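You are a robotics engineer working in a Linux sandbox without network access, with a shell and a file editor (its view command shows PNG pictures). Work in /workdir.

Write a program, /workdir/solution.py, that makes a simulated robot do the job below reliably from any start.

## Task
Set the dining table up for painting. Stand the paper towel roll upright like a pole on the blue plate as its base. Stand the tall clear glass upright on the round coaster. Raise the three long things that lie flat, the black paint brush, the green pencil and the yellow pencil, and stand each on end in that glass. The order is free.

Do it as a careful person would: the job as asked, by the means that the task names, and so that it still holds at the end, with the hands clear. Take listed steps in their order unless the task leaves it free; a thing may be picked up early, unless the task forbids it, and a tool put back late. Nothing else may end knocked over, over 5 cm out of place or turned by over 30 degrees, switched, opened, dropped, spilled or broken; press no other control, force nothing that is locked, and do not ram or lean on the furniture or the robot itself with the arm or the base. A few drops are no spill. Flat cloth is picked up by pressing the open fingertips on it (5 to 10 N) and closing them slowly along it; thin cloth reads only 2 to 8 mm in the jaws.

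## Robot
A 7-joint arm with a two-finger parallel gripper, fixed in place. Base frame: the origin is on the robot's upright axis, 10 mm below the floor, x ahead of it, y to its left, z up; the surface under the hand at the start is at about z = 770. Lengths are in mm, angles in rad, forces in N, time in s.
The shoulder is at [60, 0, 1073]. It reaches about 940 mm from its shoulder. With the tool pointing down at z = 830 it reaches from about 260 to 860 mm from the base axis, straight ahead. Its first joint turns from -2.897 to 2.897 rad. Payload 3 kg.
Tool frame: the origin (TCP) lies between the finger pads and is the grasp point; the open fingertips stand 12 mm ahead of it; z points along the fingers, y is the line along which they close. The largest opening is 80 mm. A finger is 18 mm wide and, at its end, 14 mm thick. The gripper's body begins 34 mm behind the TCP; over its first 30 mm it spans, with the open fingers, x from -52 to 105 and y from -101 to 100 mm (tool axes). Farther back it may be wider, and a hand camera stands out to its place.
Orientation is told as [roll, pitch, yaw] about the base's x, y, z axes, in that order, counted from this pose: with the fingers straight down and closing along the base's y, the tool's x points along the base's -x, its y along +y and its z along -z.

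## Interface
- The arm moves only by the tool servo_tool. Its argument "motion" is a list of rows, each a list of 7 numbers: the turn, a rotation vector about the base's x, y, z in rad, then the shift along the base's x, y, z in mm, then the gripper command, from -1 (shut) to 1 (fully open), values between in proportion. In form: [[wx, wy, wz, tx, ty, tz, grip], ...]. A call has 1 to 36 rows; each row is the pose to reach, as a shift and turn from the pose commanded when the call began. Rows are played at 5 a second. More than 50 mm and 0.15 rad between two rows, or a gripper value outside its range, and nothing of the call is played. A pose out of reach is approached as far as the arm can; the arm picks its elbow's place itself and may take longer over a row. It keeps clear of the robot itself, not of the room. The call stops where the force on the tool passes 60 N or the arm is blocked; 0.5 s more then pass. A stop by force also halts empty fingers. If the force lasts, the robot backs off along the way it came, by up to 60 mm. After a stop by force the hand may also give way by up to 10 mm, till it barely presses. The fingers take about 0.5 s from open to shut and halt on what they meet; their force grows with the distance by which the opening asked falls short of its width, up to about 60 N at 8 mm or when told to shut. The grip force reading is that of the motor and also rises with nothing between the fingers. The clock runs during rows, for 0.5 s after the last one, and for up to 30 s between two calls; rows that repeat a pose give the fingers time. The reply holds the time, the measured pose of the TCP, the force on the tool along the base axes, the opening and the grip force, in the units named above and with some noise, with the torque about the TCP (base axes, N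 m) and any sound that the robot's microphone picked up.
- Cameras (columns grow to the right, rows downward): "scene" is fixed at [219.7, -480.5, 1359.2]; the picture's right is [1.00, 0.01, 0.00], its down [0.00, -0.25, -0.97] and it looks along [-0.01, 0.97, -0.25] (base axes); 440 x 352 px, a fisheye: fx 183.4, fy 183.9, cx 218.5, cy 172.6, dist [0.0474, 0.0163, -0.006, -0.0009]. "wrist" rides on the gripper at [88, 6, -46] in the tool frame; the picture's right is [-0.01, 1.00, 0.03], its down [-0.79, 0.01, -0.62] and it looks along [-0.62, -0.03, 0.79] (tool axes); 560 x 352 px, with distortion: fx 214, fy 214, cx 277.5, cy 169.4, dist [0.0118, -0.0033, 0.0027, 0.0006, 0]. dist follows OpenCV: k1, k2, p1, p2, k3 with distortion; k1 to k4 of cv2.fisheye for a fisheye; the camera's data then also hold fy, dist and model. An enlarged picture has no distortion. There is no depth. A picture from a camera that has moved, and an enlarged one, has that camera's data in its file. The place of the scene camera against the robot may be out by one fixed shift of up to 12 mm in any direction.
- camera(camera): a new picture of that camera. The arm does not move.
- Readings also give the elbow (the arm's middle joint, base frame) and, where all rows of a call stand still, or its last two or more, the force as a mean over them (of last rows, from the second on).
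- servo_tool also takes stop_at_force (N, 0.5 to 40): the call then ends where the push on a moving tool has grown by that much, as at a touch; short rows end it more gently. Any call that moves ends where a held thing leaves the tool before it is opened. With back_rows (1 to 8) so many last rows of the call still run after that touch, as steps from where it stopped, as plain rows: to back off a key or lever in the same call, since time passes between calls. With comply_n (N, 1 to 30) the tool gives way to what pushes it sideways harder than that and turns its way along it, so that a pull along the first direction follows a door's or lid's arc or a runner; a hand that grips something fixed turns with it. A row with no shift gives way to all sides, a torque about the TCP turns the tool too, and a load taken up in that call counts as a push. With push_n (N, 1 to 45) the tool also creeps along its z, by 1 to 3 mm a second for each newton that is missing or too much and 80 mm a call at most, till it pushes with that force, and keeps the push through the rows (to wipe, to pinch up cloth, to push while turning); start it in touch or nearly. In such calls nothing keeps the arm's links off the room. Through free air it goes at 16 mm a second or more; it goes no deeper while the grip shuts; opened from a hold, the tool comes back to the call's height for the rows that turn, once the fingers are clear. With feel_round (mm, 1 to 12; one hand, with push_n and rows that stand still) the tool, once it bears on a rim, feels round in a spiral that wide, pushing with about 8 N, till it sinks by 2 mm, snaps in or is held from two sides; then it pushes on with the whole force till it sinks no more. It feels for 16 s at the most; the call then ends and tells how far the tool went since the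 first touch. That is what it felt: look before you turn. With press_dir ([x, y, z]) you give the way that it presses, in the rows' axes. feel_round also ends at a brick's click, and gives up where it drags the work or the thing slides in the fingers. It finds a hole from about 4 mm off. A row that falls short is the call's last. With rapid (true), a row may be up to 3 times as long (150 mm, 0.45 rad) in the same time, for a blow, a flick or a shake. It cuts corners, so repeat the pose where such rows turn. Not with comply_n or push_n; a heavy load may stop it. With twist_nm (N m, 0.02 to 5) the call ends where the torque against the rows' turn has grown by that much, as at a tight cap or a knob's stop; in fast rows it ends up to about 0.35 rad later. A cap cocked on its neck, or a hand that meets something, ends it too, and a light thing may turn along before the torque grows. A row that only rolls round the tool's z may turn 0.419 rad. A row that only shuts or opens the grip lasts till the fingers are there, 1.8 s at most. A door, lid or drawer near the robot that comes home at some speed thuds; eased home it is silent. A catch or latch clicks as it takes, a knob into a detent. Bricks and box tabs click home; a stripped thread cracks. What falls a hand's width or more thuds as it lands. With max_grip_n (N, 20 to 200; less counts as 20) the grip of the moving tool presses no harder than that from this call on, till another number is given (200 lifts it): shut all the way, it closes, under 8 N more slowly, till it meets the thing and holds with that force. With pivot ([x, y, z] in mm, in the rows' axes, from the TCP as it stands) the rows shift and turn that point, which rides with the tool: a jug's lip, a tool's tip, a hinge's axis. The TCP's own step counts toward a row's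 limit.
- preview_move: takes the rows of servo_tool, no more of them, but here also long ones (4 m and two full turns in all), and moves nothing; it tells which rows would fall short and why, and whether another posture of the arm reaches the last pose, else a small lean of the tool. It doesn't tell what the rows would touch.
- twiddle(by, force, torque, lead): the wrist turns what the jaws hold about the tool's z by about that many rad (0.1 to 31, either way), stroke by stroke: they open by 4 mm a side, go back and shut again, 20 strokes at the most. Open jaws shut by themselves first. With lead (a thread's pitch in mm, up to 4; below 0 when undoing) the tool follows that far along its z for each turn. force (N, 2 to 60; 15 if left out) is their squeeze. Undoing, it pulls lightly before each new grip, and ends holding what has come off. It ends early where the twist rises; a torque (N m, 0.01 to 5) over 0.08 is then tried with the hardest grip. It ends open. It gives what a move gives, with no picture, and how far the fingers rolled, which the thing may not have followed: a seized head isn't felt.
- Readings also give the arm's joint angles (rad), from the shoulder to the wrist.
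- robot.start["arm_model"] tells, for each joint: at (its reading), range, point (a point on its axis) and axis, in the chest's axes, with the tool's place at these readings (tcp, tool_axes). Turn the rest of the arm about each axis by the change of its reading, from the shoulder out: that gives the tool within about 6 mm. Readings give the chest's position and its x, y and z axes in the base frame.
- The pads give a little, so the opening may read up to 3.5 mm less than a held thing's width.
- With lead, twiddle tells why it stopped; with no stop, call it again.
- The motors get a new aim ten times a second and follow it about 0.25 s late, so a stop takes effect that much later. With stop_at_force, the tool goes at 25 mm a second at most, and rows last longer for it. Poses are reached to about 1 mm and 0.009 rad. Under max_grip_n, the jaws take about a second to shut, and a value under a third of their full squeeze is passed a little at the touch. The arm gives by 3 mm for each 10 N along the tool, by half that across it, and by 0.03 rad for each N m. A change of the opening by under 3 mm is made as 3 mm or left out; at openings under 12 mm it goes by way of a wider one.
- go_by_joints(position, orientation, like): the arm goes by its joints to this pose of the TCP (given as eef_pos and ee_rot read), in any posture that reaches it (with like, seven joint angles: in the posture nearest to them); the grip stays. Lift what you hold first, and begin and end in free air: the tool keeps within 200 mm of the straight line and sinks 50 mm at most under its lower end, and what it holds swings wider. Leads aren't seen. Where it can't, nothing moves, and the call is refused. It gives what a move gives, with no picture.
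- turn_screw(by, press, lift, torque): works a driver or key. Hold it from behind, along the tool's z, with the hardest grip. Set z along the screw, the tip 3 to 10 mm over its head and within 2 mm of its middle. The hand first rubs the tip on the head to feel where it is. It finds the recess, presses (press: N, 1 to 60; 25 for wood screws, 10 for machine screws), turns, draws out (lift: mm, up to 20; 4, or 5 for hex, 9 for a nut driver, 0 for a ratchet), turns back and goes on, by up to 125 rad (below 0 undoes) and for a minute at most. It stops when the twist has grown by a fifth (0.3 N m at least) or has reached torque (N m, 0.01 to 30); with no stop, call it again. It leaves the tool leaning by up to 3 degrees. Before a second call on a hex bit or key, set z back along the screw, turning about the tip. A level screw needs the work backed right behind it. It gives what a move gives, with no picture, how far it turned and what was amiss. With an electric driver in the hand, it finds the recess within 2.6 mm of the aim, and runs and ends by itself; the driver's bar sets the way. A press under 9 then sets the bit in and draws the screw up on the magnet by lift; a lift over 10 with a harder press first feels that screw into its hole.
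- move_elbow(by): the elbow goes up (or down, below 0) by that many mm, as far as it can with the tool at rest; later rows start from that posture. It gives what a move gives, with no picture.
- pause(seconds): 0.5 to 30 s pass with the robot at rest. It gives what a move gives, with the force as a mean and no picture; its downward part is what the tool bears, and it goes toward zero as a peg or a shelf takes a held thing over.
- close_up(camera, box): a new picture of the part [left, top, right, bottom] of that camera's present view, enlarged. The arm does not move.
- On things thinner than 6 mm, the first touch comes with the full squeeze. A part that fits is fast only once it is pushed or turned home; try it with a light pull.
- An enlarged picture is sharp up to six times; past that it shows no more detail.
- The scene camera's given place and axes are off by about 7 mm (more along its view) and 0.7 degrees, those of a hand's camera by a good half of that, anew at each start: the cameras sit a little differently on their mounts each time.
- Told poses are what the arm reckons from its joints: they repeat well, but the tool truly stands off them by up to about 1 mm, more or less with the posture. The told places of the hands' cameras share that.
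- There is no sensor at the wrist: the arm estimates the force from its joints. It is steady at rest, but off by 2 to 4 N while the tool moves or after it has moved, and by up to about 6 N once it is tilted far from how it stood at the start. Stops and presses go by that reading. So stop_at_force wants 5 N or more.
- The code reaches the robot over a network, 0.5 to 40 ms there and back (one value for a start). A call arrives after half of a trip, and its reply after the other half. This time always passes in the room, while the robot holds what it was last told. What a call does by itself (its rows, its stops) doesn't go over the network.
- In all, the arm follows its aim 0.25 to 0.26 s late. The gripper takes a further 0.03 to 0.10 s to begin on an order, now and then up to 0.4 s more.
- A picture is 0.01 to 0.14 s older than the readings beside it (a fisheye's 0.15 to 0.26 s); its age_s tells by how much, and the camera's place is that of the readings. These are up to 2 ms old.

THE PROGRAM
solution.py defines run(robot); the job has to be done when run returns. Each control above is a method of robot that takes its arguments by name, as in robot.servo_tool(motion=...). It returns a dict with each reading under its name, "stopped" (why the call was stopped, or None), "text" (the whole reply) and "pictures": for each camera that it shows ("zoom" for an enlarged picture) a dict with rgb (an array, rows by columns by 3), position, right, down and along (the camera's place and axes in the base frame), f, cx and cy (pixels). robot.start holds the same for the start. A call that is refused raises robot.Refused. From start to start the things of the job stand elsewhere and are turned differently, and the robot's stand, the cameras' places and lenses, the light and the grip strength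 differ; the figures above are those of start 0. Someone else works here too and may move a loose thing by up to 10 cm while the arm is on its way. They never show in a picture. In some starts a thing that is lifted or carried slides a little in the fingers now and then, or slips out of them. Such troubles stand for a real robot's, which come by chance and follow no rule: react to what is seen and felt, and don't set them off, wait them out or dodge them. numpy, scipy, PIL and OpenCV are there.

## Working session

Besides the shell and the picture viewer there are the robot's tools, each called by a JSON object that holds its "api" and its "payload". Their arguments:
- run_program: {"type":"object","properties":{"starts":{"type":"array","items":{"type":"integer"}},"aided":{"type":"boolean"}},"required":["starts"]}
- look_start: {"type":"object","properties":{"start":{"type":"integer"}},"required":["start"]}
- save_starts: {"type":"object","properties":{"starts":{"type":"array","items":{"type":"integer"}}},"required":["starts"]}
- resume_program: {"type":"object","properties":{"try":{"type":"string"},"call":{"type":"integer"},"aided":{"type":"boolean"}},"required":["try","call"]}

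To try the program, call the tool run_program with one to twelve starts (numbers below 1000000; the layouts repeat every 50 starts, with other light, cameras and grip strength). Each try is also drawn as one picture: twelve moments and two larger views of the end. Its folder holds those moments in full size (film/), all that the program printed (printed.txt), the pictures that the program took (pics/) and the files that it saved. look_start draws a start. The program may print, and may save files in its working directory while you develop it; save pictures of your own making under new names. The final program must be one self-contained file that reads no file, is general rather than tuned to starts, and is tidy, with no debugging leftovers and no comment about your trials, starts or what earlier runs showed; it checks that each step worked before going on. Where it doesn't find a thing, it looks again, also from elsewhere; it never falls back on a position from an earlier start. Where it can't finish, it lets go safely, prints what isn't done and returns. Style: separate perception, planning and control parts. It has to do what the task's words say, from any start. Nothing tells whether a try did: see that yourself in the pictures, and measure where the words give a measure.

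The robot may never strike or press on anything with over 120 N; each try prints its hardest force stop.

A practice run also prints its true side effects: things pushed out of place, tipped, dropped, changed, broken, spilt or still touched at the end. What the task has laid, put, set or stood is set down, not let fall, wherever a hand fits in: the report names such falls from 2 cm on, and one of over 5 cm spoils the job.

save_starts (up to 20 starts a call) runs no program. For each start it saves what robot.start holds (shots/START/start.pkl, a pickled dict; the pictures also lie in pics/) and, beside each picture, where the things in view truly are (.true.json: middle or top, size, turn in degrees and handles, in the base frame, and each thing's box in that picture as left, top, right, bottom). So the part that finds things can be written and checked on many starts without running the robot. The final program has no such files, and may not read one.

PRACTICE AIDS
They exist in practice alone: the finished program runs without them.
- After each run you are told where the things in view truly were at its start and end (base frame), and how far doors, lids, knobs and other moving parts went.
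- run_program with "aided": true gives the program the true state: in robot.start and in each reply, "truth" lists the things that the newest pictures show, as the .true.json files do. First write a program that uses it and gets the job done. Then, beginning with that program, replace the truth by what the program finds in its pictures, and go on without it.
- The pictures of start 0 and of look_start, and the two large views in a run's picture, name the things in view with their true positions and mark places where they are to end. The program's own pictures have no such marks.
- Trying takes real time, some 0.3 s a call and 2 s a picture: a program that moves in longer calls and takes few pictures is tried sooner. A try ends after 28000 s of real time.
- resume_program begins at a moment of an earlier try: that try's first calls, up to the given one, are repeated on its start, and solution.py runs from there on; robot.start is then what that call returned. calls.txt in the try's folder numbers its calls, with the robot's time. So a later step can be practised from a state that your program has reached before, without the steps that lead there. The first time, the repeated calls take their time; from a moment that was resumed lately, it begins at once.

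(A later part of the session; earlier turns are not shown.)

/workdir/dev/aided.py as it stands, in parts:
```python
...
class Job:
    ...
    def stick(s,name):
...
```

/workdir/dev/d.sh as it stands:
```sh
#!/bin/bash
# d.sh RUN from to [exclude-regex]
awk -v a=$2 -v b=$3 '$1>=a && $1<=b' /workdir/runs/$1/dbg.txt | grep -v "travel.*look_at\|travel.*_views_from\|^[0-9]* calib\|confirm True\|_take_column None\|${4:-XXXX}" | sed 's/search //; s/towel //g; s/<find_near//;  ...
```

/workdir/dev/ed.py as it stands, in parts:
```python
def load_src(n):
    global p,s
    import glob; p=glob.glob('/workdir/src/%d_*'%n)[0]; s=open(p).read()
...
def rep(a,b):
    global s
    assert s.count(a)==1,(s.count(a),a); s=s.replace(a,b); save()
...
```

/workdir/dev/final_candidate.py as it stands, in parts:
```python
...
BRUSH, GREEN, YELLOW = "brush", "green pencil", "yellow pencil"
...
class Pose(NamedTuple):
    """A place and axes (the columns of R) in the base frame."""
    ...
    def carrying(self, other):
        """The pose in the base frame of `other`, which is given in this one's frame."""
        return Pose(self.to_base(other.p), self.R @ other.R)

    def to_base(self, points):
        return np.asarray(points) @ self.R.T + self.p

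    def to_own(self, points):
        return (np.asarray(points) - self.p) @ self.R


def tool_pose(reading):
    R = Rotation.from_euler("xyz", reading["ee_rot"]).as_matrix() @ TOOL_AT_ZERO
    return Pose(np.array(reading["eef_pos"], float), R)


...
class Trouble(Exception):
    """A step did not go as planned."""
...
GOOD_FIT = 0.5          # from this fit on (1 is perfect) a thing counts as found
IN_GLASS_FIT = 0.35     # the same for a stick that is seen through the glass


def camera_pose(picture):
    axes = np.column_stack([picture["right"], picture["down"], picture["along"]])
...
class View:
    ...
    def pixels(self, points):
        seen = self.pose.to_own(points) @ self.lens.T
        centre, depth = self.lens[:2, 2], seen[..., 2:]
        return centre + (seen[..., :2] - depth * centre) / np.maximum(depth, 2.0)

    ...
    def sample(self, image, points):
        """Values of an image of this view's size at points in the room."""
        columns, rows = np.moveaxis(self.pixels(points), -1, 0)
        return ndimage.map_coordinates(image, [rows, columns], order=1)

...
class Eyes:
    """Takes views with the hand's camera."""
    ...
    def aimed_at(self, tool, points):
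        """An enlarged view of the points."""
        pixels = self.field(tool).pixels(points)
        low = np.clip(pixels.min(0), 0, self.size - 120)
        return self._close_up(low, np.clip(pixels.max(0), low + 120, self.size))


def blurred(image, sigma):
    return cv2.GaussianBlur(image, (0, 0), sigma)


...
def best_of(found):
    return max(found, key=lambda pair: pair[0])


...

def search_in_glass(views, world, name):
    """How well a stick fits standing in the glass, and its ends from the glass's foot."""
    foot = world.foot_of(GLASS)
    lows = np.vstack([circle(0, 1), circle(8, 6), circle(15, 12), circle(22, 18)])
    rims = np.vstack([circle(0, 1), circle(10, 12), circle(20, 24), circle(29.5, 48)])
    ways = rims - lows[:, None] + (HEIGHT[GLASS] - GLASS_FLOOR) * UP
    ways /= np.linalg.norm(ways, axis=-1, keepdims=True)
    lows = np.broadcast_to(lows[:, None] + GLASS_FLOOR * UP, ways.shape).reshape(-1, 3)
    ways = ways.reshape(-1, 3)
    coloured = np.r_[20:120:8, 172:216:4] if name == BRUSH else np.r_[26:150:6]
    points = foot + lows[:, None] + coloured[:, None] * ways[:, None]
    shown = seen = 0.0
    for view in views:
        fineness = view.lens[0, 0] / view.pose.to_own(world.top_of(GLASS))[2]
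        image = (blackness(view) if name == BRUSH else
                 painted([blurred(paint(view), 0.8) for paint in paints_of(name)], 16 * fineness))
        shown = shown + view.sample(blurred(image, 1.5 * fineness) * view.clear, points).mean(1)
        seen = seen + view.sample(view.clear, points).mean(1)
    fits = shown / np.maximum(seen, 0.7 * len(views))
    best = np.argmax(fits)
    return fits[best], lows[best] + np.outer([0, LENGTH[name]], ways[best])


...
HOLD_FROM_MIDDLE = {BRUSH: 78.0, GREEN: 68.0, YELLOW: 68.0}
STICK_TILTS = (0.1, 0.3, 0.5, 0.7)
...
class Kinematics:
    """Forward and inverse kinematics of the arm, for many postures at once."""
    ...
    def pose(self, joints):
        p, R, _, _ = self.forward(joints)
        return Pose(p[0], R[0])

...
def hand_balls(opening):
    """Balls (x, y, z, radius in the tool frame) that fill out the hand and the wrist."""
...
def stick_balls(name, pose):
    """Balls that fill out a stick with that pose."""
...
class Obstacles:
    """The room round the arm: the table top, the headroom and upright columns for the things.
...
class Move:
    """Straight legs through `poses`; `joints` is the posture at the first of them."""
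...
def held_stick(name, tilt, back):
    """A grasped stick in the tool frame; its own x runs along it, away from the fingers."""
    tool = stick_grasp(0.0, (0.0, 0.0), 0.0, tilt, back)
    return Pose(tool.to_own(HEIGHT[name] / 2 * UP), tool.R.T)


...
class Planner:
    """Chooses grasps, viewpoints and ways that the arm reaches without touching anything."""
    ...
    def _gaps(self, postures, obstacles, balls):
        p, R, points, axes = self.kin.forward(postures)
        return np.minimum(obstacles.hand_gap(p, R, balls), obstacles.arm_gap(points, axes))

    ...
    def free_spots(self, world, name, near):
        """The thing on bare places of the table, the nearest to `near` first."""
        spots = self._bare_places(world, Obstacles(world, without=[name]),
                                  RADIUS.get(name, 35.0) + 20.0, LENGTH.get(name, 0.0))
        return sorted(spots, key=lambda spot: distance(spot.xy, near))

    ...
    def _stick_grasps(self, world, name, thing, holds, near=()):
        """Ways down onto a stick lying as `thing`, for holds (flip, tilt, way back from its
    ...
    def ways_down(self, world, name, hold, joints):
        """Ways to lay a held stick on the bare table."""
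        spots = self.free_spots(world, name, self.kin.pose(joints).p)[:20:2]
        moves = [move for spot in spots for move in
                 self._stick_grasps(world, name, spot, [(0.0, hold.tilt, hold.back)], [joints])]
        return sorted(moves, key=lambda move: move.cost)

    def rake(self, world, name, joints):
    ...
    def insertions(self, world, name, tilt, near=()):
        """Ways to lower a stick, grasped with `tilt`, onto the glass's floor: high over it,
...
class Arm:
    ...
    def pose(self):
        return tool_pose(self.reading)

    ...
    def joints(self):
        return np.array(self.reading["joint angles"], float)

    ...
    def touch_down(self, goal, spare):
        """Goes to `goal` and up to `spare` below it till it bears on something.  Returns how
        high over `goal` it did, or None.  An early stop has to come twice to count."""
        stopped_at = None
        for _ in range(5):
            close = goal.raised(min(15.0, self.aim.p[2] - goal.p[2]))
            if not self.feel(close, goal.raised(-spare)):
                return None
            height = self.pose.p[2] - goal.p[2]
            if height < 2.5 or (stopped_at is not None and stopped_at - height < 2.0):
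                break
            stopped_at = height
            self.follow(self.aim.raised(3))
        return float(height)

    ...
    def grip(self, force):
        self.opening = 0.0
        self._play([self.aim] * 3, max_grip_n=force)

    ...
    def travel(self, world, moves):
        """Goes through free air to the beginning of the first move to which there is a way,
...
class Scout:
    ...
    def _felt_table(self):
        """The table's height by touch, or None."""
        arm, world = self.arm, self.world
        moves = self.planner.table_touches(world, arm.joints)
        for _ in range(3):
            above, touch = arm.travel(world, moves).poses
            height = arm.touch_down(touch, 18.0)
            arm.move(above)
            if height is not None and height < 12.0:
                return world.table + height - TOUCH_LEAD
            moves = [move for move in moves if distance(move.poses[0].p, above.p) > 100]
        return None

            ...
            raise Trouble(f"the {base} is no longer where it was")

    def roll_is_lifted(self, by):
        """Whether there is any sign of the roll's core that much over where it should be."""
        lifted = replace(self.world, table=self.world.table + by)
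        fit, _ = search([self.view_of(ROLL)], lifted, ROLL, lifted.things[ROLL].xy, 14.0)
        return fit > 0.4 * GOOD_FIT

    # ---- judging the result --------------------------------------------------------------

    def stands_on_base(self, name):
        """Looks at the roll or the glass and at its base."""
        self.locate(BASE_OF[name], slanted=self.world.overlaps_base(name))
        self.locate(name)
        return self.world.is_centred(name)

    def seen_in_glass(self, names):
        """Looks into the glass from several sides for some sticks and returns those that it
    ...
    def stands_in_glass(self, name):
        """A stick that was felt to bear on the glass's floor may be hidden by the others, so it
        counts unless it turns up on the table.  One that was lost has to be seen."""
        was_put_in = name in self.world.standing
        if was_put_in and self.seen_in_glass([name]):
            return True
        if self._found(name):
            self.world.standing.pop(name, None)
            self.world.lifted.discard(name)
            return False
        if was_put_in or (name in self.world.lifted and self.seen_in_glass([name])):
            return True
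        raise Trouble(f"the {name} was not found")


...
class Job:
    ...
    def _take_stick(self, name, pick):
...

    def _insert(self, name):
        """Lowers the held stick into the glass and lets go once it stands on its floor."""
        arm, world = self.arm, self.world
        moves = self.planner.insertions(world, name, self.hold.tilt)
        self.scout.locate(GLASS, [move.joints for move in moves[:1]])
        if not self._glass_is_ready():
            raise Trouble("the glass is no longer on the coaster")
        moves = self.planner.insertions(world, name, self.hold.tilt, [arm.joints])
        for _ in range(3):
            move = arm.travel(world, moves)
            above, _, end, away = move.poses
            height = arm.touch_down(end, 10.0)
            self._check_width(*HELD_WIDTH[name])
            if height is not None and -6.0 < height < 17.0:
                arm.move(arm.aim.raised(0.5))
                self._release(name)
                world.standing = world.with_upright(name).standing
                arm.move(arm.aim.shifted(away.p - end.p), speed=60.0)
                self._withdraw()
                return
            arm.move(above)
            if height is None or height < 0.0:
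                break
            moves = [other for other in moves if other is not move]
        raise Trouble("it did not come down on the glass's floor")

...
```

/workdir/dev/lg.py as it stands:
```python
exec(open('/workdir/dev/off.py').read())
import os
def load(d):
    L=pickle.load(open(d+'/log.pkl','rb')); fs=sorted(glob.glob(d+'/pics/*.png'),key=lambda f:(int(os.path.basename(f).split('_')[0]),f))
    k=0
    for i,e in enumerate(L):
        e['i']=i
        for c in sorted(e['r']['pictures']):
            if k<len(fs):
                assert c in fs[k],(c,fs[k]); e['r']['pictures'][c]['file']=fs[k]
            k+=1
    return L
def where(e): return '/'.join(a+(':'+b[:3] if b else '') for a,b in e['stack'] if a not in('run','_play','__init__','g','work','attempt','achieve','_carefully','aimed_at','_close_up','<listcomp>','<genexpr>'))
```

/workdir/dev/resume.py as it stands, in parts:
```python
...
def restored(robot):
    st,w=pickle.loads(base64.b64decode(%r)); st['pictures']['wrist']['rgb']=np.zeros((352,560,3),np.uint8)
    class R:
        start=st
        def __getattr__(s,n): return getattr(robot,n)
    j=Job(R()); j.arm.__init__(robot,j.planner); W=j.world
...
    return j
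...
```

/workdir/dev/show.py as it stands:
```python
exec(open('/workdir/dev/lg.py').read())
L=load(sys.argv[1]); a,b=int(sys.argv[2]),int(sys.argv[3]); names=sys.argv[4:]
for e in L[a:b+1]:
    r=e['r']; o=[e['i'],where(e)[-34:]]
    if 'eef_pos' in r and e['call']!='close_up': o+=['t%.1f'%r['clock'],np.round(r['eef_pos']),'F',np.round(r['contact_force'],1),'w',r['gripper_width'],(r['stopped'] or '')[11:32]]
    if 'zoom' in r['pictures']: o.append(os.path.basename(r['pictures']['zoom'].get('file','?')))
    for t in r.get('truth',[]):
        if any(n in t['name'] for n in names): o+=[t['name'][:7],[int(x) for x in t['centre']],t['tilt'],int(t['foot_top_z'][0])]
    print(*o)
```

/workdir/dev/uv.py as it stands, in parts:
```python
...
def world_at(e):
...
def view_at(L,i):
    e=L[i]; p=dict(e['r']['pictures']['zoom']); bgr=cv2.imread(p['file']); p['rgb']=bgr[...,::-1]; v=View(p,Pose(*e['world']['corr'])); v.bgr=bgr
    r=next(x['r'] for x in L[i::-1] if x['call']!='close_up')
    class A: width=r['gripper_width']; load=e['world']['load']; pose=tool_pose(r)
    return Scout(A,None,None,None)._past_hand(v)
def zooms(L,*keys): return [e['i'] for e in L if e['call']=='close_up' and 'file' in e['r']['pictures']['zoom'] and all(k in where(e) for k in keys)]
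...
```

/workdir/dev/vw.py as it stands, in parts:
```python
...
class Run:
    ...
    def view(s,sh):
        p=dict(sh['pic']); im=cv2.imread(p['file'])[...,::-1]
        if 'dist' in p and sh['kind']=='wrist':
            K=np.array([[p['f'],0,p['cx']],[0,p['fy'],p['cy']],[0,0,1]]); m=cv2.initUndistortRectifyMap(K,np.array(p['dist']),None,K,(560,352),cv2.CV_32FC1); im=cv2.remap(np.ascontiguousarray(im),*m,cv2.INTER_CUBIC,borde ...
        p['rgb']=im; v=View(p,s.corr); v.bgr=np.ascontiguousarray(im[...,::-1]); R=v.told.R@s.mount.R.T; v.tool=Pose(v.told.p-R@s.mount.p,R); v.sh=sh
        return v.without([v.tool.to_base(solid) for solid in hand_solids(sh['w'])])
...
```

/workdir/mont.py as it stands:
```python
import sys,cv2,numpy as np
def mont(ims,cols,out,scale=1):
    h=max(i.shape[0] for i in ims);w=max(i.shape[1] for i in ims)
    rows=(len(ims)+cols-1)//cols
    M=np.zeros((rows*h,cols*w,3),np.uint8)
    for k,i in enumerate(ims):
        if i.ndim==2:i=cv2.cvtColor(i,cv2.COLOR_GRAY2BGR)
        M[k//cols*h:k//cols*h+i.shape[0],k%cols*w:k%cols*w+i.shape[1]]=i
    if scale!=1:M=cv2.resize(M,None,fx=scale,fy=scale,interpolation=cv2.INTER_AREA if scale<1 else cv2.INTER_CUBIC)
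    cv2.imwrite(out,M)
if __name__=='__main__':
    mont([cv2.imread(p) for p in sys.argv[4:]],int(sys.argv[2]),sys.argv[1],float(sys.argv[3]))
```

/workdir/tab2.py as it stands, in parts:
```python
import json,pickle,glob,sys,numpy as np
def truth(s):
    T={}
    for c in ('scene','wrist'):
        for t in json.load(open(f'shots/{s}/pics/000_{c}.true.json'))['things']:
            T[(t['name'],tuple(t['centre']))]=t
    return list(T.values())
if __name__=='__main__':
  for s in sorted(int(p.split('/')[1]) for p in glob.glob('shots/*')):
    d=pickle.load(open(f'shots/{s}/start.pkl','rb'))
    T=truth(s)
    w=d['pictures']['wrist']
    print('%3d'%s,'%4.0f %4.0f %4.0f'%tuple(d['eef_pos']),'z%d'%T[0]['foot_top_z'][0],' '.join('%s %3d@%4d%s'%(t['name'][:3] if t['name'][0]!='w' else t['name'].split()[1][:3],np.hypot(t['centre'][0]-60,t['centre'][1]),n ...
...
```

```bash
cd /workdir && export OMP_NUM_THREADS=1 && dev/d.sh 039_start507 30 345; python dev/show.py runs/039_start507 296 322
```

```text
52 roll 0.87 (851.1 -156.5);52 glass:T 0.81 (739.1 209.6);54 glass 0.92 (739.5 208.9);54 plate:T 0.77 (605.9 -314.3);54 coaster:T 0.82 (514.1 85.9);54 green:T 0.91 (538.0 413.0 h23);54 yellow:T 0.94 (398.3 160.4 h106);54 brush:T 0.74 (429.4 -131.8 h276);55 travel <_felt_table Move(c-2.2 h0 t0.00);56 touch <_felt_table -2.59;59 brush 0.80 (430.3 -131.5 h277);61 travel <_approach Move(c0.9 h457 t0.50);63 touch <_fingers_to_table 0.38;65 grip <_take_stick 24.80;67 travel <_lay_stick Move(c1.1 h163 t0.50);68 touch <_lay_stick 0.38;74 brush 0.90 (462.2 -123.4 h343);76 plate 0.91 (606.5 -314.7);79 roll 0.86 (851.5 -156.9);81 travel <_approach Move(c1.4 h285 t0.15);82 roll 0.89 (851.5 -156.6);84 grip <_take_column 55.60;86 carried <_carry_column None;87 plate 0.92 (606.7 -314.2);88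 touch <move_column -2.69;92 roll<roll_is_lifted 0.00 (605.0 -306.9);96 plate 0.92 (606.8 -313.9);98 roll 0.88 (605.7 -314.4);100 coaster 0.84 (514.7 86.3);102 glass 0.92 (739.1 209.3);103 travel <_approach Move(c1.3 h255 t0.30);104 glass 0.92 (739.5 210.0);106 glass 0.69 (739.4 210.7);107 grip <_take_column 69.20;109 carried <_carry_column None;110 coaster 0.80 (514.7 85.8);111 touch <move_column 0.15;116 coaster 0.82 (514.2 85.1);118 glass 0.94 (514.7 86.5);120 green 0.88 (533.9 411.7 h23);122 green 0.89 (534.3 410.7 h23);124 travel <_approach Move(c1.7 h23 t0.30);126 touch <_fingers_to_table 0.30;128 grip <_take_stick 6.80;131 glass 0.93 (513.8 85.9);134 travel <_insert Move(c0.8 h315 t0.30);136 touch <_insert -4.00;146 IN green 0.19 [[-7,13,9],[-25,23,180]];148 IN green 0.25 [[22,0,9],[-31,26,171]];150 IN green 0.28 [[22,0,9],[-31,26,171]];155 green:T 0.06 (511.5 -188.6 h31);160 green:T 0.05 (512.5 -185.7 h29);165 green:T -0.04 (321.7 -320.4 h40);170 green:T 0.17 (355.9 805.3 h93);175 green:T 0.14 (1303.7 571.6 h18);180 green:T -0.09 (272.9 667.2 h147);185 green:T 0.17 (356.0 805.7 h93);191 green:T 0.39 (356.0 805.7 h93);193 yellow 0.93 (399.4 160.3 h106);195 yellow 0.92 (398.5 161.6 h106);197 travel <_approach Move(c1.7 h286 t0.50);199 touch <_fingers_to_table 0.28;201 grip <_take_stick 6.20;205 glass 0.89 (518.3 80.6);207 travel <_insert Move(c0.8 h315 t0.50);211 touch <_insert 3.74;221 IN yellow 0.83 [[-11,19,9],[-24,21,180]];221 IN green 0.11 [[-21,8,9],[23,-33,170]];223 brush 0.89 (462.1 -123.3 h343);226 travel <_approach Move(c5.4 h343 t0.30);228 touch <_fingers_to_table 0.20;230 grip <_take_stick 49.60;231 PRINT REFUSED go_by_joints<f it found no way there; nothing moved;232 PRINT REFUSED go_by_joints<f it found no way there; nothing moved;235 glass 0.60 (516.7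 81.1);237 travel <_insert Move(c3.5 h315 t0.30);241 touch <_insert 6.64;252 IN yellow 0.52 [[-11,-19,9],[-16,-28,181]];252 IN brush 0.68 [[-22,0,9],[14,17,225]];252 IN green 0.09 [[-11,19,9],[22,27,178]];254 plate 0.92 (606.9 -313.5);256 roll 0.89 (605.6 -314.4);258 coaster 0.85 (514.6 85.3);260 glass 0.79 (518.7 81.3);264 IN green 0.06 [[-22,0,9],[34,-22,170]];264 IN brush 0.62 [[-21,8,9],[-1,-13,227]];264 IN yellow 0.35 [[-17,14,9],[-30,-19,177]];266 IN green 0.12 [[-22,0,9],[34,-22,170]];266 IN brush 0.64 [[13,7,9],[-39,-13,222]];266 IN yellow 0.51 [[17,-14,9],[-27,-9,175]];268 IN green 0.12 [[-13,8,9],[-26,-25,177]];268 IN brush 0.62 [[-8,-13,9],[-9,17,227]];268 IN yellow 0.84 [[-11,19,9],[-33,-15,176]];272 IN yellow 0.70 [[-11,19,9],[-33,-15,176]];272 IN green 0.09 [[21,8,9],[-38,-15,169]];272 IN brush 0.64 [[-8,0,9],[-11,0,229]];274 IN yellow 0.50 [[17,14,9],[-11,7,179]];274 IN green 0.08 [[21,8,9],[-38,-15,169]];274 IN brush 0.66 [[4,7,9],[-3,-5,229]];276 IN yellow 0.40 [[-21,8,9],[31,24,172]];276 IN green 0.16 [[-21,8,9],[-4,-38,174]];276 IN brush 0.61 [[-7,13,9],[5,-9,228]];281 green:T 0.86 (435.7 32.0 h62);285 green 0.83 (445.4 43.9 h59);287 green 0.81 (446.8 47.4 h59);289 green 0.86 (444.8 42.7 h59);291 green 0.80 (446.3 47.2 h59);295 travel <_approach Move(c9.9 h59 t0.70);297 touch <_fingers_to_table 0.05;299 grip <_take_stick 6.20;303 PRINT REFUSED go_by_joints<f it found no way there; nothing moved;306 glass 0.75 (518.5 80.9);308 travel <_insert Move(c5.0 h345 t0.70);310 touch <_insert -7.20;311 PRINT green: it did not come down on the glass's floor;313 PRINT green<attempt the arm has no free way;318 touch <recover -272.40;328 green:T -0.13 (318.3 -133.2 h171);333 green:T -0.13 (318.3 -133.2 h171);338 green:T -0.06 (329.4 -325.2 h30);343 green:T 0.18 (356.4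 805.4 h93);
296 proach:gre/confirm:gre/view_of:gre 335_zoom.png
297 /_fingers_to_table/touch_down/feel t468.4 [411. -12. 772.] F [0.5 2.6 1.9] w 25.8 row 19: the force on 
298 :gre/_fingers_to_table/move/follow t469.1 [411. -11. 772.] F [0.4 2.9 1.6] w 25.8 
299 ove_stick:gre/_take_stick:gre/grip t470.8 [411. -11. 772.] F [0.8 2.9 1.5] w 6.2 
300 ck:gre/_take_stick:gre/move/follow t472.1 [411. -11. 832.] F [ 0.2  3.4 -1.7] w 6.2 
301 r:gla/look_at:gla/travel/_swing_to t474.1 [281.   6. 817.] F [1.5 2.8 0.2] w 6.2 
302 r:gla/look_at:gla/travel/_swing_to t476.1 [ 422. -258.  937.] F [-1.3  1.5  0.1] w 6.2 
303 r:gla/look_at:gla/travel/_swing_to t477.3 [ 496. -108.  978.] F [-0.2  1.3  0.4] w 6.2 
304 ook_at:gla/travel/_swing_to/follow t482.2 [ 747.  -41. 1084.] F [-2.3  1.9  1.4] w 6.2 
305 r:gla/look_at:gla/travel/_swing_to t484.6 [ 635.  168. 1063.] F [-1.5  0.1  1.5] w 6.2 
306 d_near:gla/look_at:gla/view_of:gla 347_zoom.png
307 k:gre/_insert:gre/travel/_swing_to t488.9 [ 556.   70. 1231.] F [-1.2  1.2  0.1] w 6.2 
308 k:gre/_insert:gre/travel/_swing_to t490.2 [ 556.   70. 1131.] F [-0.4  1.9  0.9] w 6.2 
309 ck:gre/_insert:gre/touch_down/feel t497.9 [556.  70. 955.] F [0.4 0.7 1.4] w 6.2 
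310 ck:gre/_insert:gre/touch_down/feel t501.7 [556.  70. 918.] F [-0.4  1.2  0.8] w 6.2 row 16: the force on 
311 _stick:gre/_insert:gre/move/follow t505.0 [ 556.   71. 1130.] F [-2.4  0.8  0.3] w 6.2 
312 recover:gre/holds_something t506.5 [ 556.   71. 1130.] F [-2.4  0.8  0.6] w 6.2 
313 recover:gre/_lay_aside:gre/follow t507.4 [ 556.   70. 1190.] F [-2.1  0.1 -0.8] w 6.2 
314 recover:gre/holds_something t509.0 [ 556.   70. 1190.] F [-1.7 -0.1 -0.5] w 6.2 
315 recover:gre/touch_down/feel t516.7 [ 557.   71. 1120.] F [-1.2  0.7  1.4] w 6.2 
316 recover:gre/touch_down/feel t524.4 [ 556.   71. 1048.] F [-1.5  0.6 -0.3] w 6.2 
317 recover:gre/touch_down/feel t532.1 [556.  71. 977.] F [-2.2  1.1  1.8] w 6.2 
318 recover:gre/touch_down/feel t539.0 [557.  71. 918.] F [-1.8  1.   2.9] w 6.2 row 32: the force on 
319 recover:gre/_release:gre/open_to t540.2 [557.  71. 918.] F [-1.9  1.   1.8] w 12.2 
320 recover:gre/_release:gre/open_to t541.1 [557.  71. 918.] F [-1.8  1.2  1.9] w 20.2 
321 recover:gre/_withdraw/follow t542.6 [556.  71. 978.] F [-0.2  0.6 -1.2] w 20.2 
322 recover:gre/_withdraw/open_to t543.9 [556.  71. 978.] F [ 0.   0.3 -1.1] w 79.8 
```

```bash
cd /workdir && export OMP_NUM_THREADS=1 && python dev/show.py runs/039_start507 126 142; cat dev/pic.py; python dev/pic.py 039/507:131,144,146,148,150,205,219,235,250,285,306,378
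```

```text
126 /_fingers_to_table/touch_down/feel t191.7 [472. 385. 772.] F [-0.7  1.5  1.2] w 26.4 row 19: the force on 
127 :gre/_fingers_to_table/move/follow t192.4 [472. 385. 772.] F [-0.9  1.5  1.1] w 26.4 
128 ove_stick:gre/_take_stick:gre/grip t193.8 [472. 385. 772.] F [-0.9  1.4  1.1] w 6.8 
129 ck:gre/_take_stick:gre/move/follow t195.1 [471. 384. 831.] F [-0.8  1.2 -1.7] w 6.8 
130 r:gla/look_at:gla/travel/_swing_to t197.7 [ 600.  134. 1014.] F [-2.2  0.8  0.6] w 6.8 
131 d_near:gla/look_at:gla/view_of:gla 154_zoom.png
132 k:gre/_insert:gre/travel/_swing_to t199.0 [ 600.  135. 1113.] F [-1.8 -1.5  0.5] w 6.8 
133 k:gre/_insert:gre/travel/_swing_to t200.6 [ 524.   96. 1077.] F [-1.1 -0.3 -0.5] w 6.8 
134 k:gre/_insert:gre/travel/_swing_to t202.3 [ 502.   98. 1132.] F [-0.6  1.9 -0.4] w 6.8 
135 ck:gre/_insert:gre/touch_down/feel t210.0 [501.  99. 957.] F [-1.6  3.1  0.3] w 6.8 
136 ck:gre/_insert:gre/touch_down/feel t213.6 [502.  99. 924.] F [-1.9  3.1  0.3] w 6.8 row 15: the force on 
137 _stick:gre/_insert:gre/move/follow t214.3 [502.  99. 924.] F [-2.1  2.8  0.3] w 6.8 
138 e/_insert:gre/_release:gre/open_to t215.9 [502.  99. 924.] F [-2.1  2.9 -0.4] w 12.6 
139 e/_insert:gre/_release:gre/open_to t217.1 [502.  99. 924.] F [-2.   2.9 -0.6] w 20.6 
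140 _stick:gre/_insert:gre/move/follow t219.0 [550.  49. 952.] F [-0.8  2.7 -0.5] w 20.6 
141 k:gre/_insert:gre/_withdraw/follow t220.5 [ 550.   49. 1012.] F [-1.5  2.  -0.6] w 20.6 
142 :gre/_insert:gre/_withdraw/open_to t222.0 [ 550.   49. 1012.] F [-1.3  1.9 -0.4] w 80.0 
exec(open('/workdir/dev/uv.py').read())
ims=[]
for a in sys.argv[1:]:
    d,ii=a.split(':'); L=load(glob.glob('runs/'+d.replace('/','_start'))[0])
    for i in ii.split(','):
        v=view_at(L,int(i)); ims.append(((v.bgr*(0.55+0.45*v.clear[...,None])).astype(np.uint8),d+':'+i))
sheet(ims,4,'/tmp/s.png',(376,235))
```

View /tmp/s.png

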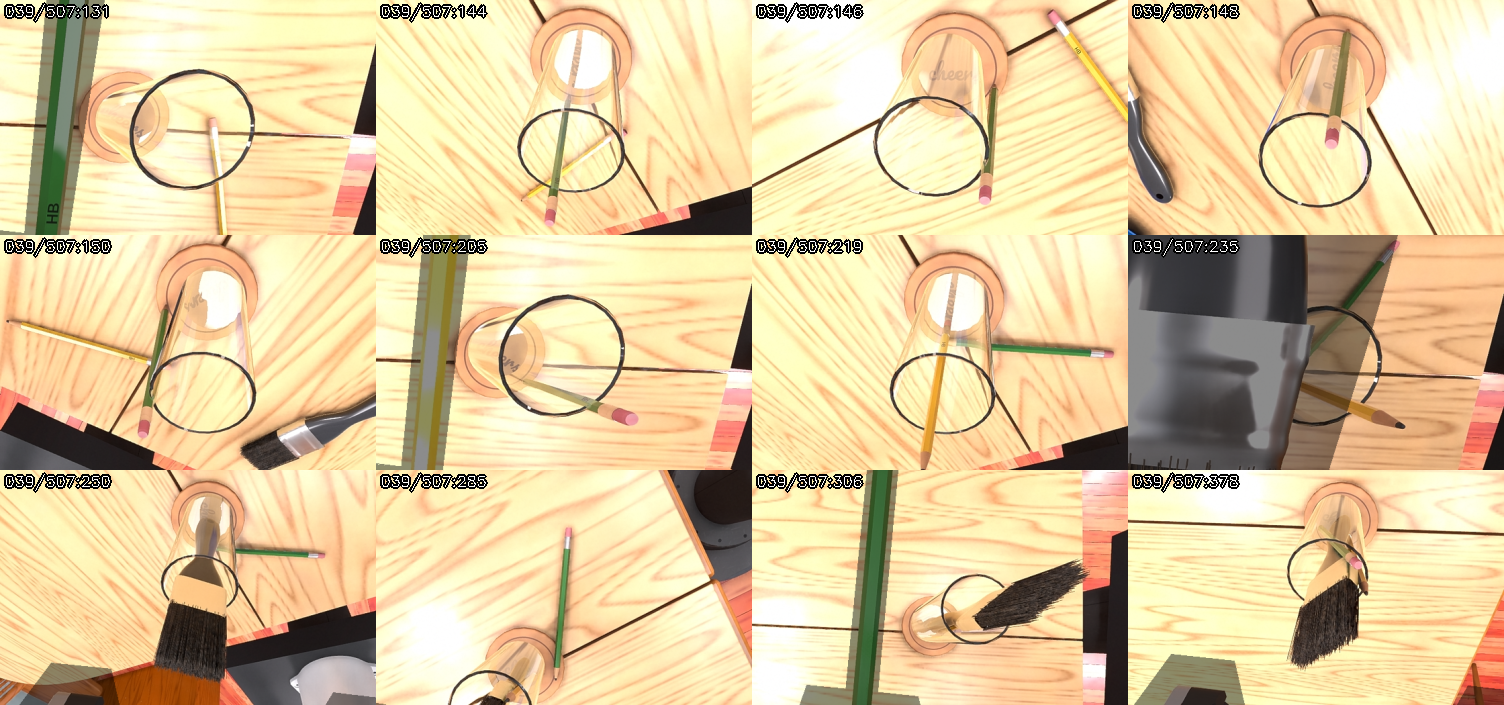

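```bash
cd /workdir && export OMP_NUM_THREADS=1 && cat dev/lg.py dev/uv.py dev/rec.py dev/resume.py; cat > /tmp/th.py <<'E'
import glob,re,numpy as np
P=[];B=[]
for f in sorted(glob.glob('runs/03[1789]_*/dbg.txt')):
    w=None
    for l in open(f):
        m=re.match(r'(\d+) grip.*_take_stick.* ([\d.]+)$',l.strip())
        if m: w=float(m[2])
        m=re.match(r'(\d+) touch.*_insert.* (\S+)$',l.strip())
        if m: (B if w>20 else P).append((float(m[2]) if m[2]!='None' else -99,f[5:17]))
print([round(p[0],1) for p in sorted(P)], sorted(P)[:8]); print([round(p[0],1) for p in sorted(B)])
E
python /tmp/th.py; ls runs/039_start507/pics | sed -n 150,175p | tr '\n' ' '
```

```text
exec(open('/workdir/dev/off.py').read())
import os
def load(d):
    L=pickle.load(open(d+'/log.pkl','rb')); fs=sorted(glob.glob(d+'/pics/*.png'),key=lambda f:(int(os.path.basename(f).split('_')[0]),f))
    k=0
    for i,e in enumerate(L):
        e['i']=i
        for c in sorted(e['r']['pictures']):
            if k<len(fs):
                assert c in fs[k],(c,fs[k]); e['r']['pictures'][c]['file']=fs[k]
            k+=1
    return L
def where(e): return '/'.join(a+(':'+b[:3] if b else '') for a,b in e['stack'] if a not in('run','_play','__init__','g','work','attempt','achieve','_carefully','aimed_at','_close_up','<listcomp>','<genexpr>'))
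exec(open('/workdir/dev/lg.py').read())
from mont import mont
cv2.setNumThreads(1)
def world_at(e):
    w=e['world']; return World(w['table'],{n:Thing(*t[:2]) for n,t in w['things'].items()},dict(w['standing']),w['outline'],w.get('wood'))
def view_at(L,i):
    e=L[i]; p=dict(e['r']['pictures']['zoom']); bgr=cv2.imread(p['file']); p['rgb']=bgr[...,::-1]; v=View(p,Pose(*e['world']['corr'])); v.bgr=bgr
    r=next(x['r'] for x in L[i::-1] if x['call']!='close_up')
    class A: width=r['gripper_width']; load=e['world']['load']; pose=tool_pose(r)
    return Scout(A,None,None,None)._past_hand(v)
def zooms(L,*keys): return [e['i'] for e in L if e['call']=='close_up' and 'file' in e['r']['pictures']['zoom'] and all(k in where(e) for k in keys)]
def sheet(ims,cols,f,size=(380,340)):
    o=[]
    for im,t in ims:
        k=min(size[0]/im.shape[1],size[1]/im.shape[0]); r=cv2.resize(im,None,fx=k,fy=k,interpolation=cv2.INTER_AREA); c=np.zeros((size[1],size[0],3),np.uint8); c[:r.shape[0],:r.shape[1]]=r[:size[1],:size[0]]
        cv2.putText(c,t,(4,16),0,.5,(0,0,0),3); cv2.putText(c,t,(4,16),0,.5,(255,255,255),1); o.append(c)
    o+=[0*o[0]]*(-len(o)%cols); cv2.imwrite(f,np.vstack([np.hstack(o[i:i+cols]) for i in range(0,len(o),cols)]))

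# ---- development recorder ----
import pickle as _pickle, sys as _sys, time as _time
class _Rec:
    def __init__(s,robot):
        s._r=robot; s.start=robot.start; s.Refused=robot.Refused; s.log=[]; s._add('start',{},robot.start)
    def _add(s,name,kw,r):
        f=_sys._getframe(2); st=[]; w=None
        while f:
            if f.f_code.co_filename.endswith('solution.py'):
                st.append((f.f_code.co_name,f.f_locals.get('name') if isinstance(f.f_locals.get('name'),str) else None))
                if f.f_code.co_name=='work':
                    j=f.f_locals['self']; W=j.world
                    w=dict(table=W.table,things={n:(t.xy,t.heading) for n,t in W.things.items()},standing=dict(W.standing),outline=W.outline,wood=W.wood,corr=tuple(j.scout.eyes.correction),load=j.arm.load,tilt=j.hold and j.hold.tilt)
            f=f.f_back
        r={k:v for k,v in r.items() if k!='text'}
        r['pictures']={c:{a:b for a,b in p.items() if a!='rgb'} for c,p in r.get('pictures',{}).items()}
        s.log.append(dict(call=name,kw=kw,r=r,stack=st[::-1],world=w))
    def __getattr__(s,name):
        def f(**kw):
            try: r=getattr(s._r,name)(**kw)
            except s.Refused as e:
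                print('REFUSED',name,e); raise
            s._add(name,kw,r); return r
        return f
def _fmt(x):
    if isinstance(x,Thing): return '(%.1f %.1f h%.0f)'%(*x.xy,np.degrees(x.heading))
    if isinstance(x,Move): return 'Move(c%.1f h%.0f t%.2f)'%(x.cost,np.degrees(x.heading),x.tilt)
    if isinstance(x,Pose): return str(np.round(x.p,1))
    if isinstance(x,tuple): return ' '.join(map(_fmt,x))
    if isinstance(x,np.ndarray): return str(np.round(x).astype(int).tolist()) if x.size<7 else ''
    if isinstance(x,(float,np.floating)): return '%.2f'%x
    return str(x)
_run=run
def run(robot):
    rec=_Rec(robot); t=_time.time(); out=open('dbg.txt','w'); G=globals()
    def traced(f,label,after=None):
        def g(*a,**k):
            r=f(*a,**k)
            if _sys._getframe(1).f_code.co_name!='<genexpr>':
                out.write('%d %s %s<%s %s\n'%(len(rec.log)-1,label,' '.join(x for x in a if isinstance(x,str)),_sys._getframe(1).f_code.co_name,_fmt(after(*a) if after else r))); out.flush()
            return r
        return g
    for n in ('search','still_there','search_in_glass','calibrate'): G[n]=traced(G[n],n)
    G['print']=traced(print,'PRINT',lambda *a:str(a[-1]))
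    Arm.touch_down=traced(Arm.touch_down,'touch'); Arm.grip=traced(Arm.grip,'grip',lambda s,f:s.width); Arm.travel=traced(Arm.travel,'travel'); Arm.carry=traced(Arm.carry,'carried')
    try: _run(rec)
    finally:
        _pickle.dump(rec.log,open('log.pkl','wb')); out.write('real %.0f s, cpu %.0f s\n'%(_time.time()-t,_time.process_time())); out.flush()
# resume.py RUN CALL experiment.py : builds solution.py with a Job restored from a log
exec(open('/workdir/dev/lg.py').read())
import base64
L=pickle.load(open('runs/%s/log.pkl'%sys.argv[1],'rb')); i=int(sys.argv[2])
blob=base64.b64encode(pickle.dumps((L[0]['r'],L[i+1]['world']))).decode()
s=''.join(open(f).read() for f in sorted(glob.glob('src/*.py')))+'''
import pickle,base64
def restored(robot):
    st,w=pickle.loads(base64.b64decode(%r)); st['pictures']['wrist']['rgb']=np.zeros((352,560,3),np.uint8)
    class R:
        start=st
        def __getattr__(s,n): return getattr(robot,n)
    j=Job(R()); j.arm.__init__(robot,j.planner); W=j.world
    W.table=w['table']; W.things={n:Thing(*t[:2]) for n,t in w['things'].items()}; W.standing=w['standing']; W.outline=w['outline']; W.wood=w.get('wood'); j.scout.eyes.correction=Pose(*w['corr'])
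    return j
'''%blob+open(sys.argv[3]).read()
open('solution.py','w').write(s)
[-99, -7.4, -7.2, -7.2, -5.0, -4.7, -4.0, -3.5, -3.5, -3.3, -3.2, -3.2, -2.8, -2.7, -2.6, -2.3, -2.0, -1.9, -1.9, -1.9, -1.8, -1.8, -1.3, -1.1, -1.1, -0.9, -0.8, -0.8, -0.6, -0.6, -0.5, -0.5, -0.5, -0.3, -0.2, -0.2, -0.2, 0.0, 0.1, 0.1, 0.2, 0.2, 0.2, 0.3, 0.3, 0.3, 0.3, 0.4, 0.4, 0.4, 0.5, 0.6, 0.6, 0.7, 0.7, 0.7, 0.8, 0.8, 0.8, 0.9, 0.9, 0.9, 0.9, 1.0, 1.0, 1.0, 1.1, 1.1, 1.2, 1.2, 1.2, 1.3, 1.3, 1.3, 1.3, 1.4, 1.4, 1.5, 1.6, 1.6, 1.8, 1.9, 2.1, 2.2, 2.5, 2.5, 2.5, 3.1, 3.1, 3.4, 3.5, 3.5, 3.7, 3.7, 3.7, 3.8, 4.5, 9.1, 120.2, 120.4] [(-99, '039_start499'), (-7.44, '037_start483'), (-7.2, '039_start507'), (-7.15, '037_start479'), (-5.03, '037_start486'), (-4.67, '038_start492'), (-4.0, '039_start507'), (-3.5, '038_start497')]
[-1.1, 0.2, 0.2, 0.2, 0.7, 0.8, 0.8, 0.8, 1.0, 1.1, 1.1, 1.1, 1.1, 1.3, 1.3, 1.3, 1.4, 1.5, 1.6, 1.6, 1.7, 1.8, 1.8, 1.9, 1.9, 2.0, 2.0, 2.0, 2.1, 2.5, 2.5, 3.2, 3.2, 4.0, 4.0, 6.2, 6.2, 6.3, 6.6, 8.5, 8.6, 8.8, 11.2, 12.4, 12.7, 15.3, 19.5, 21.0]
190_zoom.png 191_zoom.json 191_zoom.png 192_zoom.json 192_zoom.png 194_zoom.json 194_zoom.png 195_zoom.json 195_zoom.png 196_zoom.json 196_zoom.png 197_zoom.json 197_zoom.png 199_zoom.json 199_zoom.png 200_zoom.json 200_zoom.png 201_zoom.json 201_zoom.png 202_zoom.json 202_zoom.png 205_zoom.json 205_zoom.png 206_zoom.json 206_zoom.png 207_zoom.json 
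```

```bash
cd /workdir && export OMP_NUM_THREADS=1 OPENBLAS_NUM_THREADS=1 && cat > dev/droop.py <<'E'
STRAIGHT = {BRUSH: (-50.0, -16.0, 28.0), GREEN: (-46.0, 14.0, 5.5), YELLOW: (-46.0, 14.0, 5.5)}
def droop(view, name, stick):
    """By what angle a held stick hangs lower than in the pose `stick`: its edges then converge
    where they should run side by side."""
    first, last, half = STRAIGHT[name]
    middle = stick.to_base([(first + last) / 2, 0, 0])
    along, across = np.meshgrid(np.linspace(-0.5, 0.5, 24) * (last - first),
                                np.linspace(-half, half, 90))
    points = middle + np.dstack([along, across]) @ stick.R[:, :2].T
    if (view.sample(np.ones_like(view.clear),points)>.99).mean()<0.99: return None
    fine = view.lens[0,0]/view.pose.to_own(middle)[2]*half/45
    image = blurred(view.colour, max(0.7*fine,0.6))
    found=[]
    for narrowing, skew in itertools.product(np.arange(-0.0015,0.006,0.0002), np.arange(-0.03,0.045,0.0025)):
        fan = across + (skew - narrowing * across) * along
        px = np.float32(view.pixels(middle + np.dstack([along, fan]) @ stick.R[:, :2].T))
        strip = cv2.remap(image, px, None, cv2.INTER_LINEAR, borderMode=cv2.BORDER_REPLICATE)
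        found.append(((np.diff(strip.mean(1), axis=0) ** 2).sum(), narrowing, skew))
    s,narrowing,skew=max(found)
    way = np.array([1,0,0]) + narrowing * (stick.to_own(middle) - stick.to_own(view.pose.p))
    return np.arctan2(-way[2], way[0]), skew, s
E
cat > /tmp/td.py <<'E'
exec(open('/workdir/dev/uv.py').read()); exec(open('dev/droop.py').read())
import time
R={}
for d in sorted(glob.glob('runs/03[789]_*')):
    L=load(d)
    for i in zooms(L,'_insert','view_of:gla'):
        e=L[i]; name=[b for a,b in e['stack'] if a=='_insert'][0]
        r=next(x['r'] for x in L[i::-1] if x['call']!='close_up'); v=view_at(L,i)
        t=time.time(); o=droop(v,name,tool_pose(r).carrying(held_stick(name,e['world']['tilt'],HOLD_FROM_MIDDLE[name])))
        if o: R.setdefault(name,[]).append('%s:%d %.0f/%.0f'%(d[-3:],i,o[0]*100,o[1]*1000)); T=time.time()-t
for k in R: print(k,len(R[k]),'; '.join(R[k]))
print(T)
E
python /tmp/td.py
```

```text
green pencil 17 478:127 -1/10; 481:122 -1/2; 482:107 -1/2; 483:137 -1/-8; 487:106 1/-5; 488:153 3/-3; 489:116 -1/-0; 490:134 1/-5; 492:130 -1/-0; 493:110 -3/2; 494:109 -1/-0; 497:127 -1/-0; 503:111 -1/-0; 506:137 3/-8; 507:306 -5/2; 508:131 -1/-5; 509:117 1/-5
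yellow pencil 11 478:151 3/2; 479:497 1/-5; 483:163 1/2; 483:191 1/-3; 479:179 -1/-13; 488:182 7/-5; 498:181 1/2; 501:145 -1/-3; 503:138 1/-8; 507:205 1/10; 508:160 -1/2
0.15939950942993164
```

```bash
cd /workdir && export OMP_NUM_THREADS=1 OPENBLAS_NUM_THREADS=1 && cat dev/ed.py dev/off.py; cat > /tmp/nw.py <<'E'
exec(open('/workdir/dev/uv.py').read())
L=load('runs/039_start507'); e=L[313]; W=world_at(e); st=L[0]['r']
kin=Kinematics(st); st['pictures']['wrist']['rgb']=np.zeros((352,560,3),np.uint8)
class R: start=st
P=Planner(kin,Eyes(R).mount); q=np.array(e['r']['joint angles'])
print(q, list(W.things))
for tilt in (0.3,0.5,0.7,0.9,1.1):
    hold=Move([],tilt=tilt,back=68.)
    sp=P.free_spots(W,GREEN,kin.pose(q).p); mv=P.ways_down(W,GREEN,hold,q)
    print(tilt,len(sp),[(np.round(m.poses[-1].p[:2]).tolist(),round(m.cost,1)) for m in mv])
    balls=np.vstack([hand_balls(6),e['world']['load']]); O=Obstacles(W)
    print(P._gaps(q[None],O,balls),[(round(P._gaps(m.joints[None],O,balls)[0]),P.way(q,m.joints,O,balls) is not None) for m in mv[:6]])
    print([(round(m.cost,1)) for m in P.insertions(W,GREEN,tilt,[q])[:4]])
E
python /tmp/nw.py
```

```text
def load_src(n):
    global p,s
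    import glob; p=glob.glob('/workdir/src/%d_*'%n)[0]; s=open(p).read()
def save(): open(p,'w').write(s)
def rep(a,b):
    global s
    assert s.count(a)==1,(s.count(a),a); s=s.replace(a,b); save()
def between(a,b,new):
    global s
    assert s.count(a)==1,(s.count(a),a); i=s.index(a); j=s.index(b,i) if b else len(s); s=s[:i]+new+s[j:]; save()
import sys,time,pickle; sys.path.insert(0,'/workdir')
from tab2 import truth
import glob
for f in sorted(glob.glob('/workdir/src/*.py')): exec(compile(open(f).read(),f,'exec'))
NAMES={'paper towel roll':ROLL,'waffle plate':PLATE,'water glass':GLASS,'coaster':COASTER,'paint brush':BRUSH}
def world_of(T):
    w=World(min(t['foot_top_z'][0] for t in T)); pen=[GREEN,YELLOW]
    for t in T:
        n=NAMES.get(t['name']) or pen.pop(0)
        w.things[n]=Thing(np.array(t['centre'][:2]),np.radians(t['yaw'])+(np.pi if n==BRUSH else 0))
    return w
def setup(s):
    st=pickle.load(open(f'/workdir/shots/{s}/start.pkl','rb'))
    kin=Kinematics(st); q=np.array(st['joint angles']); tool=kin.pose(q); c=st['pictures']['wrist']
    mount=Pose(tool.to_own(c['position']),tool.R.T@np.column_stack([c['right'],c['down'],c['along']]))
    return st,Planner(kin,mount),world_of(truth(s)),q
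def outline_of(w):
    return cv2.convexHull(np.array([t.xy+110*level(a)[:2] for t in w.things.values() for a in HEADINGS],np.float32))
[-0.106  0.473  0.161  1.169  0.302  2.402 -2.679] ['towel roll', 'glass', 'plate', 'coaster']Traceback (most recent call last):
  File "/tmp/nw.py", line 9, in <module>
    sp=P.free_spots(W,GREEN,kin.pose(q).p); mv=P.ways_down(W,GREEN,hold,q)
  File "/workdir/src/3_planning.py", line 363, in free_spots
    return sorted(spots, key=lambda spot: distance(spot.xy, near))
  File "/workdir/src/3_planning.py", line 355, in _bare_places
    if (min(map(world.inside_table, covered)) > room
        ~~~^^^^^^^^^^^^^^^^^^^^^^^^^^^^^^^^^^
  File "/workdir/src/1_head.py", line 193, in inside_table
    return cv2.pointPolygonTest(self.outline, (float(xy[0]), float(xy[1])), True)
           ~~~~~~~~~~~~~~~~~~~~^^^^^^^^^^^^^^^^^^^^^^^^^^^^^^^^^^^^^^^^^^^^^^^^^^
cv2.error: OpenCV(4.12.0) /io/opencv/modules/imgproc/src/geometry.cpp:105: error: (-215:Assertion failed) total >= 0 && (depth == CV_32S || depth == CV_32F) in function 'pointPolygonTest'
```

```bash
cd /workdir && export OMP_NUM_THREADS=1 OPENBLAS_NUM_THREADS=1 && sed -i "s/dict(w\['standing'\]),w\['outline'\]/dict(w['standing']),set(),w['outline']/" dev/uv.py && python /tmp/nw.py
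```

```text
[-0.106  0.473  0.161  1.169  0.302  2.402 -2.679] ['towel roll', 'glass', 'plate', 'coaster']
0.3 59 [([396.0, -104.0], 2.0), ([369.0, 169.0], 3.1), ([400.0, 233.0], 3.8)]
[44.62377874] [(2, True), (2, True), (2, True)]
[5.4, 5.5, 5.6, 5.6]
0.5 59 [([400.0, 233.0], 4.2)]
[44.62377874] [(13, True)]
[5.2, 5.2, 5.2, 5.3]
0.7 59 []
[44.62377874] []
[4.8, 5.0, 5.1, 5.1]
0.9 59 []
[44.62377874] []
[4.8, 5.0, 5.1, 5.1]
1.1 59 []
[44.62377874] []
[6.0, 6.3, 6.3, 6.3]
```

```bash
cd /workdir && export OMP_NUM_THREADS=1 OPENBLAS_NUM_THREADS=1 && cp -r src /tmp/src_039 && cat > /tmp/e.py <<'E'
exec(open('/workdir/dev/ed.py').read())
load_src(2)
rep('''def search_in_glass(views, world, name):''','''def droop(view, name, stick):
    """The angle by which a held stick hangs lower than in the pose `stick`.  Laid onto that
    pose, its edges then converge instead of running side by side."""
    first, last, half = STRAIGHT_PART[name]
    middle = Pose(stick.to_base([(first + last) / 2, 0, 0]), stick.R)
    along, across = np.meshgrid(np.linspace(-0.5, 0.5, 24) * (last - first),
                                np.linspace(-half, half, 90))
    image = blurred(view.colour, 1.2)

    def sharpness(narrowing, skew):
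        fan = np.dstack([along, across + (skew - narrowing * across) * along, 0 * along])
        strip = cv2.remap(image, np.float32(view.pixels(middle.to_base(fan))), None,
                          cv2.INTER_LINEAR, borderMode=cv2.BORDER_REPLICATE)
        return (np.diff(strip.mean(1), axis=0) ** 2).sum()

    _, narrowing = best_of((sharpness(narrowing, skew), narrowing)
                           for narrowing in np.arange(-0.003, 0.006, 0.0002)
                           for skew in np.arange(-0.03, 0.045, 0.0025))
    ahead, _, up = [1, 0, 0] - narrowing * middle.to_own(view.pose.p)
    return float(np.arctan2(-up, ahead))


def search_in_glass(views, world, name):''')
rep('''IN_GLASS_FIT = 0.35     # the same for a stick that is seen through the glass
''','''IN_GLASS_FIT = 0.35     # the same for a stick that is seen through the glass
# Beginning, end and half width of a strip round the straight part of a held stick that is in view.
STRAIGHT_PART = {BRUSH: (-50.0, -16.0, 29.0), GREEN: (-46.0, 14.0, 5.5), YELLOW: (-46.0, 14.0, 5.5)}
''')
load_src(3)
rep('''        spots = self.free_spots(world, name, self.kin.pose(joints).p)[:20:2]
        moves = [move for spot in spots for move in
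                 self._stick_grasps(world, name, spot, [(0.0, hold.tilt, hold.back)], [joints])]
        return sorted(moves, key=lambda move: move.cost)
''','''        holds = [(flip, min(hold.tilt, STICK_TILTS[-1]), hold.back) for flip in (0.0, np.pi)]
        moves = [move for spot in self.free_spots(world, name, self.kin.pose(joints).p)[::3]
                 for move in self._stick_grasps(world, name, spot, holds, [joints])]
        return sorted(moves, key=lambda move: move.cost)
''')
load_src(5)
rep('''    # ---- judging the result''','''    def droop_of(self, name, hold):
        """The angle by which a stick has turned in the fingers since it was held as `hold`."""
        stick = self.arm.pose.carrying(held_stick(name, hold.tilt, hold.back))
        first, last, half = STRAIGHT_PART[name]
        box = list(itertools.product((first - 3, last + 3), (-half - 5, half + 5), [0]))
        return droop(self.eyes.aimed_at(self.arm.pose, stick.to_base(box)), name, stick)

    # ---- judging the result''')
rep('''        if was_put_in or (name in self.world.lifted and self.seen_in_glass([name])):
            return True
        raise Trouble(f"the {name} was not found")
''','''        if was_put_in:
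            print(f"{name}: it was felt to stand in the glass, but can't be seen there")
        elif not (name in self.world.lifted and self.seen_in_glass([name])):
            raise Trouble(f"the {name} was not found")
        return True
''')
rep('''    def _insert(self, name):
''','''    def _has_turned(self, name):
        """Whether the held stick has turned in the fingers.  Notes how it is held now."""
        turned = self.scout.droop_of(name, self.hold)
        if abs(turned) < 0.05:
            return False
        print(f"{name}: it has turned in the fingers by {np.degrees(turned):.0f} degrees")
        self.hold = replace(self.hold, tilt=self.hold.tilt + turned)
        self.arm.load = stick_balls(name, held_stick(name, self.hold.tilt, self.hold.back))
        return True

    def _insert(self, name):
''')
rep('''        for _ in range(3):
            move = arm.travel(world, moves)
            above, _, end, away = move.poses
''','''        for _ in range(5):
            move = arm.travel(world, moves)
            if self._has_turned(name):
                moves = self.planner.insertions(world, name, self.hold.tilt, [arm.joints])
                continue
            above, _, end, away = move.poses
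''')
E
python /tmp/e.py && sed -i "s/'search_in_glass','calibrate')/'search_in_glass','calibrate','droop')/" dev/rec.py && cat > /tmp/exp.py <<'E'
def run(robot):
    j=restored(robot); name=GREEN; tilt=0.3
    j.hold=Move([],tilt=tilt,back=HOLD_FROM_MIDDLE[name]); j.arm.opening=0.0
    j.arm.load=stick_balls(name,held_stick(name,tilt,j.hold.back))
    d=j.scout.droop_of
    def dd(*a):
        r=d(*a); print('droop',round(r,3)); return r
    j.scout.droop_of=dd; dd(name,j.hold)
    t=j.arm.touch_down
    def tt(*a):
        r=t(*a); print('touch',r); return r
    j.arm.touch_down=tt
    j._insert(name); print(j.scout.seen_in_glass([name]), j.world.standing)
E
python dev/resume.py 039_start507 134 /tmp/exp.py
```

```text
(no output)
```

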